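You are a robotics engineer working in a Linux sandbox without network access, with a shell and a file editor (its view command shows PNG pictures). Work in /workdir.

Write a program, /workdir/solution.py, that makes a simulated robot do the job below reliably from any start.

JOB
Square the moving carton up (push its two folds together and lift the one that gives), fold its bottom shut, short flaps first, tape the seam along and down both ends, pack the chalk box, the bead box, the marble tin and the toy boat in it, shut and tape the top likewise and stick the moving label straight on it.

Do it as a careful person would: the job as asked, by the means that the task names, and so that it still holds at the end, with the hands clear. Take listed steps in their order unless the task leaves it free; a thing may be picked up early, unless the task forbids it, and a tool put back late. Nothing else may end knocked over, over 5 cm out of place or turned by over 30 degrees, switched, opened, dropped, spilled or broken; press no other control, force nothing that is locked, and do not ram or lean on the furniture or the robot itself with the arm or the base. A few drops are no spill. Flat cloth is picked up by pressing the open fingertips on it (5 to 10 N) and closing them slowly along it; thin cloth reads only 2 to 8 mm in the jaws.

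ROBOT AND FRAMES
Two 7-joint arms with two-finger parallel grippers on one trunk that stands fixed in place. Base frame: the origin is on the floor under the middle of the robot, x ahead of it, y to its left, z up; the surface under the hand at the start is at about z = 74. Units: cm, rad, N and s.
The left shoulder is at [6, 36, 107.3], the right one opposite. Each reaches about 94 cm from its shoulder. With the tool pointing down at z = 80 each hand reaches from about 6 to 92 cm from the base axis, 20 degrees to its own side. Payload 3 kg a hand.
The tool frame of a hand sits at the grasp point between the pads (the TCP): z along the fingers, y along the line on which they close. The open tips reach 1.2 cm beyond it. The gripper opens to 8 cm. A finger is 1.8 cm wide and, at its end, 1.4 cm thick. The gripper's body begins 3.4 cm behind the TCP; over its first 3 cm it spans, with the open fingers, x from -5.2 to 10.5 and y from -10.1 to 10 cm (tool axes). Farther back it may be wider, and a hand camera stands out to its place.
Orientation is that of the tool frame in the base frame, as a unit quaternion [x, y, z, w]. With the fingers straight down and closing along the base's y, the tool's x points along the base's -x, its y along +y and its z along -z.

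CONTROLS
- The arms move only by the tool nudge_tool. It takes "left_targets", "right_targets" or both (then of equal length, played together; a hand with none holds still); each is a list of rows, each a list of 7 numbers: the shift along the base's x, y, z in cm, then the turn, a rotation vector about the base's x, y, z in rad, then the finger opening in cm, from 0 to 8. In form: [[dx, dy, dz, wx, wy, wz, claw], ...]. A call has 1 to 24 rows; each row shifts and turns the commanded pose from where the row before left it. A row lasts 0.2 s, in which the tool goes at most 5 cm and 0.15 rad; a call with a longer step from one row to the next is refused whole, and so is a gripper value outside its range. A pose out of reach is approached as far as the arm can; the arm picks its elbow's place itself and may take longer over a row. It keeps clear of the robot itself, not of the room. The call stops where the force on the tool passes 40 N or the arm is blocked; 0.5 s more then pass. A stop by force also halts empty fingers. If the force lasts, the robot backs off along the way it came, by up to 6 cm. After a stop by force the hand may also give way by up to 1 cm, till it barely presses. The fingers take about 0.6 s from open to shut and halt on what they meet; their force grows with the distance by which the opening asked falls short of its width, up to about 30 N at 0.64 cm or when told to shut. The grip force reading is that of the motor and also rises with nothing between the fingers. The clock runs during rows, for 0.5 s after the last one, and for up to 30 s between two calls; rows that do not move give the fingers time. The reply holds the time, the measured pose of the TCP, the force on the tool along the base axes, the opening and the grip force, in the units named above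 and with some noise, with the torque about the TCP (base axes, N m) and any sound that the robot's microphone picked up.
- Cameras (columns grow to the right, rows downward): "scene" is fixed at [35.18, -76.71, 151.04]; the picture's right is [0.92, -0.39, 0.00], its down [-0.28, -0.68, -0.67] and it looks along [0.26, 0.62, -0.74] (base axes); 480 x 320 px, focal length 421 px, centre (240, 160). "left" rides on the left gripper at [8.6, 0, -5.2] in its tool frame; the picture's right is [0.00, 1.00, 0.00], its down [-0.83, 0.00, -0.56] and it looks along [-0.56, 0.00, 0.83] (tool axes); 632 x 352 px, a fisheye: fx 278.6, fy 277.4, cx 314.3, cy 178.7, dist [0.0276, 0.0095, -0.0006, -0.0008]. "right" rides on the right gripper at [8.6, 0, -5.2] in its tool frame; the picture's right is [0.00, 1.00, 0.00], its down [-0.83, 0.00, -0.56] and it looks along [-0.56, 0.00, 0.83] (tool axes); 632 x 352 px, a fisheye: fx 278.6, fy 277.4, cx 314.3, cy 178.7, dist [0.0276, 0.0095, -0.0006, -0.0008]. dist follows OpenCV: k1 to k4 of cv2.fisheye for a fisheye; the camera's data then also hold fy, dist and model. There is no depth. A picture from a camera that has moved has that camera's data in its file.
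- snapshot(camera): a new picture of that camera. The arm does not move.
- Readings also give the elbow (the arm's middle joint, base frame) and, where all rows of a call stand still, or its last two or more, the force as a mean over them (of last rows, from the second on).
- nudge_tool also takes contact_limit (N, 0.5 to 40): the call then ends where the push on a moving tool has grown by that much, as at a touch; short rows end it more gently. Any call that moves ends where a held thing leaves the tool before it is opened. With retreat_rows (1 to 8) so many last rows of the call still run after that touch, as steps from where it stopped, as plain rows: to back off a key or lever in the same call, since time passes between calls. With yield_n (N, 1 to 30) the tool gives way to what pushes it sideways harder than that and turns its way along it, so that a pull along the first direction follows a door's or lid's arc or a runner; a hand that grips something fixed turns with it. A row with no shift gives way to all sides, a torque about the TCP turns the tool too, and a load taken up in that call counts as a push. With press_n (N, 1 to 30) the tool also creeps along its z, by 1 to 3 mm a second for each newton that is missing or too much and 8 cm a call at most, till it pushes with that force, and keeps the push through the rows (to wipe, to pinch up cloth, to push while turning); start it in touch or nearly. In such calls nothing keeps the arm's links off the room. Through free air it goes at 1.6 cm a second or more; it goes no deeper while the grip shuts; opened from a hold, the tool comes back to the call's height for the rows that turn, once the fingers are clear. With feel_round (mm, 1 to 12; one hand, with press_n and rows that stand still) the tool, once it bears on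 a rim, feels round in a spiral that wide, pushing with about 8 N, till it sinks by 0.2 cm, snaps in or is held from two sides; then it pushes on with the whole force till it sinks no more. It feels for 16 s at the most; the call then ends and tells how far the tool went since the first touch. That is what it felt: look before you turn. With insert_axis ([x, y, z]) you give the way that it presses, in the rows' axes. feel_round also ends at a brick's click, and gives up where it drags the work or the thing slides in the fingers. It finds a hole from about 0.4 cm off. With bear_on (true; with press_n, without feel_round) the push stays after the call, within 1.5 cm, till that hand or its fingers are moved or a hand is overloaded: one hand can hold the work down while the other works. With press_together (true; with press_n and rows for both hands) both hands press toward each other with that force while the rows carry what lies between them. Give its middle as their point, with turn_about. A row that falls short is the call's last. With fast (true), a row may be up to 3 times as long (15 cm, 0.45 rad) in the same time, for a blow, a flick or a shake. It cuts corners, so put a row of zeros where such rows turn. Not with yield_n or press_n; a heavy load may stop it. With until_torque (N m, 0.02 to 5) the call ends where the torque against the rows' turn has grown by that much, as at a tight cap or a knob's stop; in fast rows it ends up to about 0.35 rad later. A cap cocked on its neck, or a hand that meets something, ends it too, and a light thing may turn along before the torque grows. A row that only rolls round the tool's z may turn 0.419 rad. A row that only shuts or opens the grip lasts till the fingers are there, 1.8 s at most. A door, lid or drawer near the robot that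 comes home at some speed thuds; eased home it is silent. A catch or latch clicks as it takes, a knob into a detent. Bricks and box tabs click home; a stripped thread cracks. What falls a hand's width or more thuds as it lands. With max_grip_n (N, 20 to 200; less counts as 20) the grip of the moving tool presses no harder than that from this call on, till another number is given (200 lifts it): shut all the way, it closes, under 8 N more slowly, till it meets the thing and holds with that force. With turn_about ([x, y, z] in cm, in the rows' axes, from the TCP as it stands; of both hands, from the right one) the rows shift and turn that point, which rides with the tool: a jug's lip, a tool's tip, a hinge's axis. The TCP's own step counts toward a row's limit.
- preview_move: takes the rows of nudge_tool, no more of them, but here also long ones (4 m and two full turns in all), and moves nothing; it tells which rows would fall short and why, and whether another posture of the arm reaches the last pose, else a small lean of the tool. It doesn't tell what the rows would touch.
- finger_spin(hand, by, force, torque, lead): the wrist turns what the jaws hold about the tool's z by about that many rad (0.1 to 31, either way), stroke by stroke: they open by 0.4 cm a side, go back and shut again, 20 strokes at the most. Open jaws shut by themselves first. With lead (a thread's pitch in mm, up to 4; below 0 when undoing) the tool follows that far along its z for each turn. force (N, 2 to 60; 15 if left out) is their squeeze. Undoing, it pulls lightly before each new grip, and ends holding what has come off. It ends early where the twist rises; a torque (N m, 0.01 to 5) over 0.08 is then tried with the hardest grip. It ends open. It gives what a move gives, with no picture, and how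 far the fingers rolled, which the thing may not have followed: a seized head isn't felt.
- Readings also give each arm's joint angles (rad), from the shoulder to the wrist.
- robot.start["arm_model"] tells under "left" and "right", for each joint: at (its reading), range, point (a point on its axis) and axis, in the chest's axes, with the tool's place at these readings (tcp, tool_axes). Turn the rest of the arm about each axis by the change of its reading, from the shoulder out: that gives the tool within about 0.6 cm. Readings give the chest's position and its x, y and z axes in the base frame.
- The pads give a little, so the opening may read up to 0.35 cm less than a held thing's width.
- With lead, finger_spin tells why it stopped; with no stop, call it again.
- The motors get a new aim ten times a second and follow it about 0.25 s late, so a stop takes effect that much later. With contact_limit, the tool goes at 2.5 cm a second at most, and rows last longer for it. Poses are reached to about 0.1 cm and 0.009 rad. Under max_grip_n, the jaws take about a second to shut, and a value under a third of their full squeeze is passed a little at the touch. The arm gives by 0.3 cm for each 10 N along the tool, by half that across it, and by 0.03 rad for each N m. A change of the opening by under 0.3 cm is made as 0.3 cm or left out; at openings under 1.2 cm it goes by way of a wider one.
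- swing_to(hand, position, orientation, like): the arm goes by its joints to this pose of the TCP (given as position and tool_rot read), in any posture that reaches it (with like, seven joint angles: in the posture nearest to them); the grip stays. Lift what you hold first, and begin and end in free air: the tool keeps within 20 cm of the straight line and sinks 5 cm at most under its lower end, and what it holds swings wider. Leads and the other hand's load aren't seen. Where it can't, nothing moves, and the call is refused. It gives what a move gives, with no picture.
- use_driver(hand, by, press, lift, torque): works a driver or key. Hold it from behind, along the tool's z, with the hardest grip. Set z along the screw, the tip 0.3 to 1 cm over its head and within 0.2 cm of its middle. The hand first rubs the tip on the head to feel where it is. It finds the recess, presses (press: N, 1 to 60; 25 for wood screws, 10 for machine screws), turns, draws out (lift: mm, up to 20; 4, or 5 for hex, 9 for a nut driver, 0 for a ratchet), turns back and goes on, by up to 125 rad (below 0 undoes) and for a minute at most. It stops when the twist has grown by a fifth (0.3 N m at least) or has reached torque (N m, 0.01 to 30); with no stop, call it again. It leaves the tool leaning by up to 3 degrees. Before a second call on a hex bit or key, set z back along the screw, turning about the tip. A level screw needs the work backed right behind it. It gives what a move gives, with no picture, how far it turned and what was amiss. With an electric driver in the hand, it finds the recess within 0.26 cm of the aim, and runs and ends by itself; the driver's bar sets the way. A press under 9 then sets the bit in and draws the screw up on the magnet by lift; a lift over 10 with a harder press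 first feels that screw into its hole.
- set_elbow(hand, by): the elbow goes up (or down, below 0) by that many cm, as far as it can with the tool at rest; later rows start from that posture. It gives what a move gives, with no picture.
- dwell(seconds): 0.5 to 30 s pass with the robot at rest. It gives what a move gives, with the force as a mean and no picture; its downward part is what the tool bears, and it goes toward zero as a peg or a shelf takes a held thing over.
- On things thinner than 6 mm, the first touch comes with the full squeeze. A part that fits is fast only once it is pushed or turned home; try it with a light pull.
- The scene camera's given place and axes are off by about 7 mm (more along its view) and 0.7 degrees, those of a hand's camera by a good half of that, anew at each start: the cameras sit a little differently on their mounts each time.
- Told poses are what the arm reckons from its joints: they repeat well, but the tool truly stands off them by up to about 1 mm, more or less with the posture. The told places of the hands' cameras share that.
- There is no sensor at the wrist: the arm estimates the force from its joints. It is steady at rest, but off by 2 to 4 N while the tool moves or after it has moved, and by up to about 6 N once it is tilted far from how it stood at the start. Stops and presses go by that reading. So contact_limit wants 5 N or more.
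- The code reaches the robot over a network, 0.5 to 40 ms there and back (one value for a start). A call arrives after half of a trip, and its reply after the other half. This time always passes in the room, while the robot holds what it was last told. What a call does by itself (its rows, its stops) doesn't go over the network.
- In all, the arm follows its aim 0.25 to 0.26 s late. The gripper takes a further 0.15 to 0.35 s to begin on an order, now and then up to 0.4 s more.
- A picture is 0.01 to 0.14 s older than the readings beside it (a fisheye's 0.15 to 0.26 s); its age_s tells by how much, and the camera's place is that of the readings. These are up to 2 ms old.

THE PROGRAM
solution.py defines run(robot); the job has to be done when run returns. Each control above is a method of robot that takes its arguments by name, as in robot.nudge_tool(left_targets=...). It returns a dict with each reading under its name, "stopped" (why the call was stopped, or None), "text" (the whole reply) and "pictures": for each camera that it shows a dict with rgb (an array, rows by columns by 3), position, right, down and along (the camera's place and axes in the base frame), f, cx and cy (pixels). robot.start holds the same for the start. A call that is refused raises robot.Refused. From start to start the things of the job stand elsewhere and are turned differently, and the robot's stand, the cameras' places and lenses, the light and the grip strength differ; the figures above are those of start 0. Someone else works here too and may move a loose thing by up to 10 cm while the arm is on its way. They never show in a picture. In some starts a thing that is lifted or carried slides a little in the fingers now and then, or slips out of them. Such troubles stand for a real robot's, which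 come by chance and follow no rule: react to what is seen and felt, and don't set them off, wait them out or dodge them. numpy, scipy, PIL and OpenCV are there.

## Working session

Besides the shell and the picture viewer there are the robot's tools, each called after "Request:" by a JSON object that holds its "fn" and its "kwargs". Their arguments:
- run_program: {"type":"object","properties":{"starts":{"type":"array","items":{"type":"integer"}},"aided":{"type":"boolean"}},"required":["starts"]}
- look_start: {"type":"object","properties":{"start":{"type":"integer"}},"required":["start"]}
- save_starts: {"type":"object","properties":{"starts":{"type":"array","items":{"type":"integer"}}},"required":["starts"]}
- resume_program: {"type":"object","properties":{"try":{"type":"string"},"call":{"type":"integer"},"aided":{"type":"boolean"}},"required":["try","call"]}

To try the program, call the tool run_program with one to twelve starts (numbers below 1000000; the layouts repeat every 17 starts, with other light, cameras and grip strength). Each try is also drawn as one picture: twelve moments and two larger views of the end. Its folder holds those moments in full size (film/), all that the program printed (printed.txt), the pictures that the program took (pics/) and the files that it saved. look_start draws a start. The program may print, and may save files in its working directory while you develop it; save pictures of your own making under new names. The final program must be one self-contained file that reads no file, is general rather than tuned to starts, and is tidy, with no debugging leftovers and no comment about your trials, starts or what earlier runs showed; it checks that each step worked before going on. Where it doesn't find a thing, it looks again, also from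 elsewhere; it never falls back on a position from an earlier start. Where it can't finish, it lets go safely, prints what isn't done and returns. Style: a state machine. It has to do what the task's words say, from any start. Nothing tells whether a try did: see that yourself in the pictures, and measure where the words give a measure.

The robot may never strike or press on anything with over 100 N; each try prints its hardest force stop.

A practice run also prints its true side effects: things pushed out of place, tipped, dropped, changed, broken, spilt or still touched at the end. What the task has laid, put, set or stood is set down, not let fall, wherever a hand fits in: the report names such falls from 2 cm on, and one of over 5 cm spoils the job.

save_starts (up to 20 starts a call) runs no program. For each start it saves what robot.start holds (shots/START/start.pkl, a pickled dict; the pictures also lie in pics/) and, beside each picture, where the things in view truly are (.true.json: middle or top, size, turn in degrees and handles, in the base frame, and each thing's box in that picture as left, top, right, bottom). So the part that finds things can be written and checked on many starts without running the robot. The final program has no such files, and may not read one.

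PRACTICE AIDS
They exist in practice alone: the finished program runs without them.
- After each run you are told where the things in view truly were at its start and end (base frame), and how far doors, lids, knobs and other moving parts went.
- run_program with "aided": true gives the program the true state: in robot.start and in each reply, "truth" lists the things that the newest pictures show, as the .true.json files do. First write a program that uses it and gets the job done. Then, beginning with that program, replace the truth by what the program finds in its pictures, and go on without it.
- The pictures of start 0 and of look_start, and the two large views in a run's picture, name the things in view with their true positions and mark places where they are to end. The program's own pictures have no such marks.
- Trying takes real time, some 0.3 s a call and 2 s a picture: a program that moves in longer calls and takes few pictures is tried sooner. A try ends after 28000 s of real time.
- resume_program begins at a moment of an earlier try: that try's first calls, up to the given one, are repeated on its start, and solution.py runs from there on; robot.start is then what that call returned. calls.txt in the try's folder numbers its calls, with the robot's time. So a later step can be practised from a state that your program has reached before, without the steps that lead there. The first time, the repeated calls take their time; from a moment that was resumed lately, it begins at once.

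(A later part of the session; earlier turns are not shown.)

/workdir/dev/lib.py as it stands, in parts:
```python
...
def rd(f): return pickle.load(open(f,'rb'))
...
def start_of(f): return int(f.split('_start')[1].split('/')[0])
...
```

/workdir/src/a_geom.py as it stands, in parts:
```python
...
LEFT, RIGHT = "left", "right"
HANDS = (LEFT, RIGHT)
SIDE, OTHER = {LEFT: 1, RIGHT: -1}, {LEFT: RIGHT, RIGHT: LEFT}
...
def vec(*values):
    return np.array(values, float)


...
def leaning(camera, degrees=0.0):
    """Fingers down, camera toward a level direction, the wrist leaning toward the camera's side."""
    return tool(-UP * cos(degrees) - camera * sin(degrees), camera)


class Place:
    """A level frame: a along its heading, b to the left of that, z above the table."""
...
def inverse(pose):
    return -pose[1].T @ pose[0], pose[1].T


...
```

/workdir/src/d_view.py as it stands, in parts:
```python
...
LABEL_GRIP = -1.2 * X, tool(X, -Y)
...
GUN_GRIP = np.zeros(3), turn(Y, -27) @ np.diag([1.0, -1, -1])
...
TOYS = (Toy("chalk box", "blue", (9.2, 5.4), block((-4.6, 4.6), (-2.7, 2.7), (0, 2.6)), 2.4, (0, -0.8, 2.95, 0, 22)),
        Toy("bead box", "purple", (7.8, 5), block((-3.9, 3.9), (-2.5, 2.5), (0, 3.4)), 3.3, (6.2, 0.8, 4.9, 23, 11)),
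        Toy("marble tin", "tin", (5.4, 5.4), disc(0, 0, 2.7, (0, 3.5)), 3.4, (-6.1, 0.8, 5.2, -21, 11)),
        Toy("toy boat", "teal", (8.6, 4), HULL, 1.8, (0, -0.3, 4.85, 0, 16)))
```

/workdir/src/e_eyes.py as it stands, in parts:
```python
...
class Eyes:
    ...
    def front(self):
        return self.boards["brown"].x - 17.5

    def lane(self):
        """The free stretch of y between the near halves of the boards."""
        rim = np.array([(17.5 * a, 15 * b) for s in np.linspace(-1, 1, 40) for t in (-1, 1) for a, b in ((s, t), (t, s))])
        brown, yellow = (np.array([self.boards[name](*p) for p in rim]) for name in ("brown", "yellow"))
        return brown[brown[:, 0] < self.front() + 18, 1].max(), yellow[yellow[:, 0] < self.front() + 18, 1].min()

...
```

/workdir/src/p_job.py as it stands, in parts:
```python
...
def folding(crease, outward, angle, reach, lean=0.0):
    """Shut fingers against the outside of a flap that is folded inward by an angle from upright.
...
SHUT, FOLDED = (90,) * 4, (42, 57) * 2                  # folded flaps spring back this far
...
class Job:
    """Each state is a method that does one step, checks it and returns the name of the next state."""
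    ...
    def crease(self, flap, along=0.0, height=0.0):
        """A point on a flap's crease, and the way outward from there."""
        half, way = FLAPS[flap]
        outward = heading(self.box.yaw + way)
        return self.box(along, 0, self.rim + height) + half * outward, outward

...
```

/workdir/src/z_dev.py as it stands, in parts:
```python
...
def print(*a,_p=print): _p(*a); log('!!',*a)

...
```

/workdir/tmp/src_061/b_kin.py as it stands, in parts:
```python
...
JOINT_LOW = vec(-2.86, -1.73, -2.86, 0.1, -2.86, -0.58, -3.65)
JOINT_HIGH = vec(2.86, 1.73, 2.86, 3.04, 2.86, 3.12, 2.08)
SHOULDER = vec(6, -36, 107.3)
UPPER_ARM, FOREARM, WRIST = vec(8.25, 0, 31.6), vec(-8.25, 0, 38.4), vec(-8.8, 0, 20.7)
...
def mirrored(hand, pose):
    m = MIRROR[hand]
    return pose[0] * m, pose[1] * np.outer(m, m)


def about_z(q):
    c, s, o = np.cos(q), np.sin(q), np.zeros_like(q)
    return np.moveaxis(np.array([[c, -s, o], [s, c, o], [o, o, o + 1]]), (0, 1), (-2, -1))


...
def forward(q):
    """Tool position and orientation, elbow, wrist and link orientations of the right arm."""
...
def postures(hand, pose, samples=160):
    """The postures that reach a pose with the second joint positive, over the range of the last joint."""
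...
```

```bash
cd /workdir && sed -n 15,30p src/a_geom.py; cat > dev/reach.py <<'E'
exec(open('/workdir/dev/lib.py').read())
class MockArms:
    """records the poses asked for"""
    def __init__(s): s.aim={h:(vec(55,20*SIDE[h],108),leaning(-X)) for h in HANDS}; s.claw={h:8 for h in HANDS}; s.load=s.lost=None; s.seen=[]; s.n=0
    def move(s,ways,*a,**k):
        s.n+=1
        for h,w in ways.items():
            for p in w: s.seen.append((h,p,s.n,k.get('strict',True))); s.aim[h]=p[:2]; s.claw[h]=p[2] if len(p)>2 else s.claw[h]
        return True
    def enter(s,plans,*a): s.move({h:p[:1] for h,p in plans.items()})
    def grip(s,o,**k): s.claw.update(o)
    def pose(s,h): return s.aim[h]
    def opening(s,h): return s.wide
    def force(s,h): s.f=getattr(s,'f',0)+1; return 0*X if s.f<3 else SIDE[h]*20*Y
    def joints(s,h): return np.zeros(7)
    def glide(s,h,p,l): s.move({h:p})
    def feel(s,*a): return 1.2
    def route(s,*a): pass
class MockEyes:
    def __init__(s,j): s.j=j
    def box(s,h,b,g,*a,**k): return Place(*g[0][:3]),g[0][3],np.array(g[0][4:],float)
    def confirm(s,*a): pass
    def gun_in_hand(s): return inverse(GUN_GRIP)
    def label_in_hand(s): return inverse(LABEL_GRIP)
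    def packed(s,*a): return False
def stretch(h,pose):
    """cm that the wrist could still go outward, over the postures within the joints' limits"""
    q=postures(h,pose,80)
    q=q[(np.minimum(q-JOINT_LOW,JOINT_HIGH-q).min(1)>.05)] if len(q) else q
    if len(q): return 71.93-np.linalg.norm(forward(q)[3]-SHOULDER,axis=1).min()
    p,axes=mirrored(h,pose[:2]); w=p-SHOULDER-(axes@about_z(-np.linspace(JOINT_LOW[6],JOINT_HIGH[6],80)))@WRIST
    d=71.93-np.linalg.norm(w,axis=1).min()
    return d if d<0 else -0.01
def margins(work,off=(0,0,0),only=None):
    out={}
    for name,up,flaps,kw in (('square',1,(0,0,0,0),dict(shear=50)),('fold_short',1,(-22,0,-22,0),{}),('fold_long',1,(-24,57,-24,57),{}),('hold_shut',1,SHUT,{}),('tape',1,SHUT,{}),('turn_over',1,SHUT,{}),('put_back',1,(-24,57,-24,57),{}),
        ('spread',0,(0,0,0,0),{}),('spread2',0,(-65,0,-65,0),{}),*(('pack_toy%d'%i,0,(-65,)*4,dict(toys=[t])) for i,t in enumerate(TOYS)),('check_toy',0,(-65,)*4,{}),('fold_short0',0,(-65,)*4,{}),('fold_long0',0,(-65,57,-65,57),{}),('hold_shut0',0,SHUT,{}),('tape0',0,SHUT,{}),('stick_label',0,SHUT,{}),('press_label',0,SHUT,{})):
        if only and name not in only: continue
        j=Job.__new__(Job); j.arms=MockArms(); j.arms.wide=.3; j.eyes=MockEyes(j); j.visits=Counter(); j.todo=[]; j.toys=list(TOYS); j.work=work; j.box=Place(*(np.array(work.values)+off)); j.bottom_up=bool(up); j.shear=90; j.flaps=np.array(flaps,float); j.__dict__.update(kw)
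        j.held=inverse(LABEL_GRIP if 'label' in name else GUN_GRIP); j.seam_postures=lambda:(0,0)
        if name.startswith('hold'): j.arms.aim[RIGHT]=folding(*j.crease(0,-6.5),94,5.6,28)[:2]
        try: getattr(j,name.rstrip('0123'))()
        except Trouble as t: print(name,t)
        r=min((stretch(h,p),h[0],n) for h,p,n,strict in j.arms.seen if strict or name in('square',)); out[name]=r
    return out
def works():
    W={}
    for f in sorted(glob.glob('/workdir/runs/06*/ck_*_stand_up.pkl')):
        ck=rd(f); b={k:Place(*v[1:]) for k,v in ck['eyes']['boards'].items()}; e=Eyes.__new__(Eyes); e.boards=b; W[start_of(f)%17]=(Place(*ck['job']['work'][1:]),e)
    return dict(sorted(W.items()))
if __name__=='__main__':
    for k,(w,e) in works().items():
        m=margins(w); print(k,np.array(w.values),'front %.0f lane %.0f %.0f'%(e.front(),*e.lane()),*['%s:%.1f%s%d'%(n,*r) for n,r in m.items() if r[0]<3])
E
time python3 dev/reach.py
```

```text
from scipy.spatial.transform import Rotation

LEFT, RIGHT = "left", "right"
HANDS = (LEFT, RIGHT)
SIDE, OTHER = {LEFT: 1, RIGHT: -1}, {LEFT: RIGHT, RIGHT: LEFT}
X, Y, UP = np.eye(3)
TABLE = 74.0
WALL, FLAP, CARD = 10.1, 7.6, 0.35      # the carton is 22 by 15 inside
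RIM = {True: 17.7, False: 10.35}        # height of its upper creases, bottom up or not
PINCH = 8.0                             # where a long flap is held, from its middle
BOARD = 1.1
FINGER_ROOM = 3.0


class Trouble(Exception):
    """A step did not work."""
0 [ 58.  -11.5 119.8] front 45 lane -29 13 fold_long:0.6l1 spread:2.5l4 fold_long0:2.0l1
1 [ 64.2 -17.7 111.1] front 56 lane -35 7 square:-3.5l4 fold_long:-9.3l1 tape:-5.8l4 spread:-8.0l4 pack_toy1:0.9l1 fold_long0:-8.6l1 tape0:-5.2l4 press_label:-1.3l10
2 [ 58.   -4.  126.2] front 38 lane -23 24
3 [ 58.    4.1 132.2] front 46 lane -13 28 put_back:2.8r1
4 [ 58.   -1.6 128. ] front 41 lane -19 24
5 [ 58.  -9. 122.] front 39 lane -36 16 fold_long:2.2l1
6 [ 58.   -7.4 123.3] front 50 lane -27 18
7 [ 58.   -6.9 123.8] front 34 lane -25 18
8 [ 62.5 -12.9 116.1] front 55 lane -37 12 square:1.2l4 fold_long:-4.5l1 tape:-0.4l4 spread:-3.0l4 fold_long0:-3.5l1 tape0:0.2l4 press_label:2.8l10
9 [ 58.  -11.3 120. ] front 42 lane -30 14 fold_long:0.7l1 spread:2.6l4 fold_long0:2.1l1
10 [ 58.   -0.7 128.7] front 48 lane -18 29
11 [ 58.  -10.5 120.7] front 45 lane -28 15 fold_long:1.2l1 fold_long0:2.7l1
12 [ 58.   -8.4 122.5] front 45 lane -26 17 fold_long:2.6l1
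13 [ 58.   -4.  126.2] front 47 lane -27 22
14 [ 58.   -9.4 121.7] front 47 lane -29 16 fold_long:2.0l1
15 [ 58.   -6.  124.5] front 46 lane -24 19
16 [ 58.    3.7 131.9] front 44 lane -14 30
real	0m5.865s
user	0m5.498s
sys	0m0.173s
```

```bash
cd /workdir; wc -l src/*.py; ls runs | tail -12; cat src/a_geom.py src/b_kin.py
```

```text
  149 src/a_geom.py
  129 src/b_kin.py
  191 src/c_arms.py
  328 src/d_view.py
  202 src/e_eyes.py
  708 src/p_job.py
   75 src/z_dev.py
 1782 total
066_start52
066_start53
066_start54
067_start53
068_start55
068_start56
068_start57
068_start58
068_start59
068_start60
068_start61
068_start69
"""Squares up a moving carton, tapes its bottom, packs four toys, tapes its top and labels it.

Lengths are in cm and angles in degrees, joint angles in rad. A pose is a pair (position, rotation matrix).
"""
from collections import Counter, namedtuple
from contextlib import suppress
from functools import partial, reduce

import cv2
import numpy as np
from scipy.optimize import least_squares
from scipy.sparse import coo_matrix
from scipy.sparse.csgraph import dijkstra
from scipy.spatial import cKDTree
from scipy.spatial.transform import Rotation

LEFT, RIGHT = "left", "right"
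HANDS = (LEFT, RIGHT)
SIDE, OTHER = {LEFT: 1, RIGHT: -1}, {LEFT: RIGHT, RIGHT: LEFT}
X, Y, UP = np.eye(3)
TABLE = 74.0
WALL, FLAP, CARD = 10.1, 7.6, 0.35      # the carton is 22 by 15 inside
RIM = {True: 17.7, False: 10.35}        # height of its upper creases, bottom up or not
PINCH = 8.0                             # where a long flap is held, from its middle
BOARD = 1.1
FINGER_ROOM = 3.0


class Trouble(Exception):
    """A step did not work."""


# ---------------------------------------------------------------- geometry

def vec(*values):
    return np.array(values, float)


def unit(v):
    return np.asarray(v, float) / np.linalg.norm(v)


def sin(degrees):
    return np.sin(np.radians(degrees))


def cos(degrees):
    return np.cos(np.radians(degrees))


def steps(first, last, size):
    return np.linspace(first, last, int(abs(last - first) / size) + 2)


def heading(degrees):
    return vec(cos(degrees), sin(degrees), 0)


def bearing(v):
    return np.degrees(np.arctan2(v[1], v[0]))


def wrap(degrees, period=360):
    return (degrees + period / 2) % period - period / 2


def turn(axis, degrees):
    return Rotation.from_rotvec(unit(axis) * np.radians(degrees)).as_matrix()


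def tool(fingers, camera):
    """Orientation of a hand whose fingers point one way and whose camera stands out the other way."""
    z = unit(fingers)
    x = unit(camera - z * np.dot(camera, z))
    return np.column_stack([x, np.cross(z, x), z])


def leaning(camera, degrees=0.0):
    """Fingers down, camera toward a level direction, the wrist leaning toward the camera's side."""
    return tool(-UP * cos(degrees) - camera * sin(degrees), camera)


class Place:
    """A level frame: a along its heading, b to the left of that, z above the table."""

    def __init__(self, x, y, yaw):
        self.x, self.y, self.yaw = float(x), float(y), float(yaw)
        self.values = self.x, self.y, self.yaw
        self.a, self.b = heading(yaw), heading(yaw + 90)

    def __call__(self, a=0.0, b=0.0, z=0.0):
        return vec(self.x, self.y, TABLE + z) + a * self.a + b * self.b

    def local(self, point):
        d = point - self()
        return np.stack([d @ self.a, d @ self.b, d[..., 2]], -1)

    def pose(self, z=0.0):
        return self(0, 0, z), turn(UP, self.yaw)

    def moved(self, a=0.0, b=0.0, yaw=0.0):
        return Place(*self(a, b)[:2], self.yaw + yaw)

    def near(self, other, distance, angle):
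        return np.hypot(self.x - other.x, self.y - other.y) < distance and abs(wrap(self.yaw - other.yaw)) < angle

    def facing(self, yaw, period=180):
        """The same place with the one of its equivalent headings that is nearest to yaw."""
        return Place(self.x, self.y, yaw + wrap(self.yaw - yaw, period))


def compose(outer, inner):
    return outer[0] + outer[1] @ inner[0], outer[1] @ inner[1]


def inverse(pose):
    return -pose[1].T @ pose[0], pose[1].T


def raised(pose, shift):
    return (pose[0] + shift, *pose[1:])


def withdrawn(pose, distance):
    return raised(pose, -distance * pose[1][:, 2])


def leg(first, second):
    """The shift and the rotation vector from one pose to another."""
    return np.r_[second[0] - first[0], Rotation.from_matrix(second[1] @ first[1].T).as_rotvec()]


def advanced(pose, by):
    return pose[0] + by[:3], Rotation.from_rotvec(by[3:6]).as_matrix() @ pose[1]


def pieces(by, step, angle):
    return max(1, int(np.ceil(max(np.linalg.norm(by[:3]) / step, np.linalg.norm(by[3:]) / angle) - 1e-6)))


def dense(poses, step, angle):
    out = [poses[0][:2]]
    for first, second in zip(poses, poses[1:]):
        by = leg(first, second)
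        n = pieces(by, step, angle)
        out += [advanced(first, by * i / n) for i in range(1, n + 1)]
    return out


# ---------------------------------------------------------------- arm kinematics (the left arm mirrors the right)

JOINT_LOW = vec(-2.86, -1.73, -2.86, 0.1, -2.86, -0.58, -3.65)
JOINT_HIGH = vec(2.86, 1.73, 2.86, 3.04, 2.86, 3.12, 2.08)
SHOULDER = vec(6, -36, 107.3)
UPPER_ARM, FOREARM, WRIST = vec(8.25, 0, 31.6), vec(-8.25, 0, 38.4), vec(-8.8, 0, 20.7)
MIRROR = {LEFT: vec(1, -1, 1), RIGHT: vec(1, 1, 1)}
HAND_POINTS = np.array([[0, 0, 1.2], [0, 10, -3.4], [0, -10, -3.4], [11, 0, -5], [0, 0, -14]])


def mirrored(hand, pose):
    m = MIRROR[hand]
    return pose[0] * m, pose[1] * np.outer(m, m)


def about_z(q):
    c, s, o = np.cos(q), np.sin(q), np.zeros_like(q)
    return np.moveaxis(np.array([[c, -s, o], [s, c, o], [o, o, o + 1]]), (0, 1), (-2, -1))


def about_y(q):
    c, s, o = np.cos(q), np.sin(q), np.zeros_like(q)
    return np.moveaxis(np.array([[c, o, s], [o, o + 1, o], [-s, o, c]]), (0, 1), (-2, -1))


def forward(q):
    """Tool position and orientation, elbow, wrist and link orientations of the right arm."""
    links = [about_z(q[..., 0])]
    for i, about in enumerate((about_y, about_z, about_y, about_z, about_y, about_z), 1):
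        links.append(links[-1] @ about(q[..., i]))
    elbow = SHOULDER + links[2] @ UPPER_ARM
    wrist = elbow + links[3] @ FOREARM
    return wrist + links[5] @ WRIST, links[6], elbow, wrist, links


def postures(hand, pose, samples=160):
    """The postures that reach a pose with the second joint positive, over the range of the last joint."""
    p, axes = mirrored(hand, pose)
    q7 = np.linspace(JOINT_LOW[6], JOINT_HIGH[6], samples)
    link6 = axes @ about_z(-q7)
    wrist = p - SHOULDER - link6 @ WRIST
    upper, fore = np.linalg.norm(UPPER_ARM), np.linalg.norm(FOREARM)
    found = []
    with np.errstate(invalid="ignore", divide="ignore"):
        q4 = 0.467 + np.arccos(((wrist ** 2).sum(1) - upper ** 2 - fore ** 2) / (2 * upper * fore))
        in4, in6 = about_y(-q4) @ UPPER_ARM + FOREARM, np.einsum("nji,nj->ni", link6, wrist)
        roll = np.arcsin(-in6[:, 1] / in4[:, 0])
        for q5 in (roll, (2 * np.pi - roll) % (2 * np.pi) - np.pi):
            q6 = np.arctan2(in4[:, 0] * np.cos(q5), in4[:, 2]) - np.arctan2(in6[:, 0], in6[:, 2])
            q6 = (q6 + 2) % (2 * np.pi) - 2
            m = link6 @ about_y(-q6) @ about_z(-q5) @ about_y(-q4)
            found.append(np.stack([np.arctan2(m[:, 1, 2], m[:, 0, 2]), np.arccos(m[:, 2, 2]),
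                                   np.arctan2(m[:, 2, 1], -m[:, 2, 0]), q4, q5, q6, q7], 1))
        q = np.concatenate(found)
        return q[((q > JOINT_LOW) & (q < JOINT_HIGH)).all(1)]


def ease(q):
    """How far a posture is from the joints' ends, the table, the other arm's base and an upright upper arm."""
    _, _, elbow, wrist, _ = forward(q)
    other_base = np.linalg.norm(wrist[..., :2] - vec(6, 36), axis=-1)
    return np.minimum.reduce([np.minimum(q - JOINT_LOW, JOINT_HIGH - q).min(-1), (elbow[..., 2] - 96) / 30,
                              (wrist[..., 2] - 83) / 20, (other_base - 18) / 20, (-14 - elbow[..., 1]) / 30,
                              q[..., 1] - 0.1])


def follow(hand, q, poses):
    """The least ease on the way, and the last posture, of arms that follow poses with the least joint motion."""
    worst = ease(q)
    for pose in dense(poses, 3, 0.12):
        p, axes = mirrored(hand, pose)
        for last in (False, False, True):
            tcp, now, elbow, wrist, links = forward(q)
            error = np.c_[(p - tcp) / 30, Rotation.from_matrix(axes @ now.transpose(0, 2, 1)).as_rotvec()]
            if last:
                worst = np.minimum(worst, ease(q) - 20 * np.linalg.norm(error, axis=1))
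                break
            axis = np.stack([link[..., 1 if i % 2 else 2] for i, link in enumerate(links)], 1)
            origin = np.stack([elbow * 0 + SHOULDER] * 3 + [elbow, wrist, wrist, tcp], 1)
            jt = np.concatenate([np.cross(axis, tcp[:, None] - origin) / 30, axis], 2)
            q = q + (jt @ np.linalg.solve(jt.transpose(0, 2, 1) @ jt + 1e-4 * np.eye(6), error[..., None]))[..., 0]
    return worst, q


def best_ease(hand, poses):
    choices = postures(hand, poses[0], 60)
    return follow(hand, choices, poses)[0].max() if len(choices) else -np.inf


def body_points(hand, q, load=None):
    tcp, axes, elbow, wrist, _ = forward(q)
    points = (HAND_POINTS if load is None else np.r_[HAND_POINTS, load]) * MIRROR[hand]
    points = tcp[..., None, :] + np.einsum("...ij,nj->...ni", axes, points)
    return np.concatenate([points, np.stack([elbow, (elbow + wrist) / 2, wrist], -2)], -2) * MIRROR[hand]


def stops(first, last):
    """Postures on the straight way between two, so close that the tool neither swings wide nor sags between them."""
    tcp = forward(np.linspace(first, last, 11))[0]
    wide = np.linalg.norm(tcp - np.linspace(tcp[0], tcp[-1], 11), axis=1).max()
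    if wide < 14 and tcp[:, 2].min() > min(tcp[0, 2], tcp[-1, 2]) - 3 and np.abs(last - first).max() < 2.5:
        return [last]
    return stops(first, (first + last) / 2) + stops((first + last) / 2, last)


def joint_path(hand, poses, link=0.3):
    """One posture for each of closely spaced poses, where the elbow and wrist may shift freely on the way."""
    found = [postures(hand, pose, 240) for pose in poses]
    if not all(len(q) for q in found):
        return None
    stage = np.concatenate([np.full(len(q), i) for i, q in enumerate(found)])
    q = np.concatenate(found)
    room = ease(q)
    pairs = cKDTree(np.c_[q, stage * link * 0.6]).query_pairs(link * 1.2, output_type="ndarray")
    pairs = pairs[(np.abs(np.diff(stage[pairs], axis=1))[:, 0] <= 1) & (room[pairs].min(1) > 0.03)]
    cost = (np.linalg.norm(q[pairs[:, 0]] - q[pairs[:, 1]], axis=1) + 0.02) * (1 + (0.3 / room[pairs].min(1)) ** 2)
    total, before, _ = dijkstra(coo_matrix((cost, pairs.T), (len(q),) * 2), False, np.flatnonzero(stage == 0),
                                return_predecessors=True, min_only=True)
    ends = np.flatnonzero(stage == len(poses) - 1)
    node = ends[np.argmin(total[ends])]
    if not np.isfinite(total[node]):
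        return None
    path = {}
    while node >= 0:
        path[stage[node]] = q[node]
        node = before[node]
    return [path[i] for i in range(len(poses))]
```

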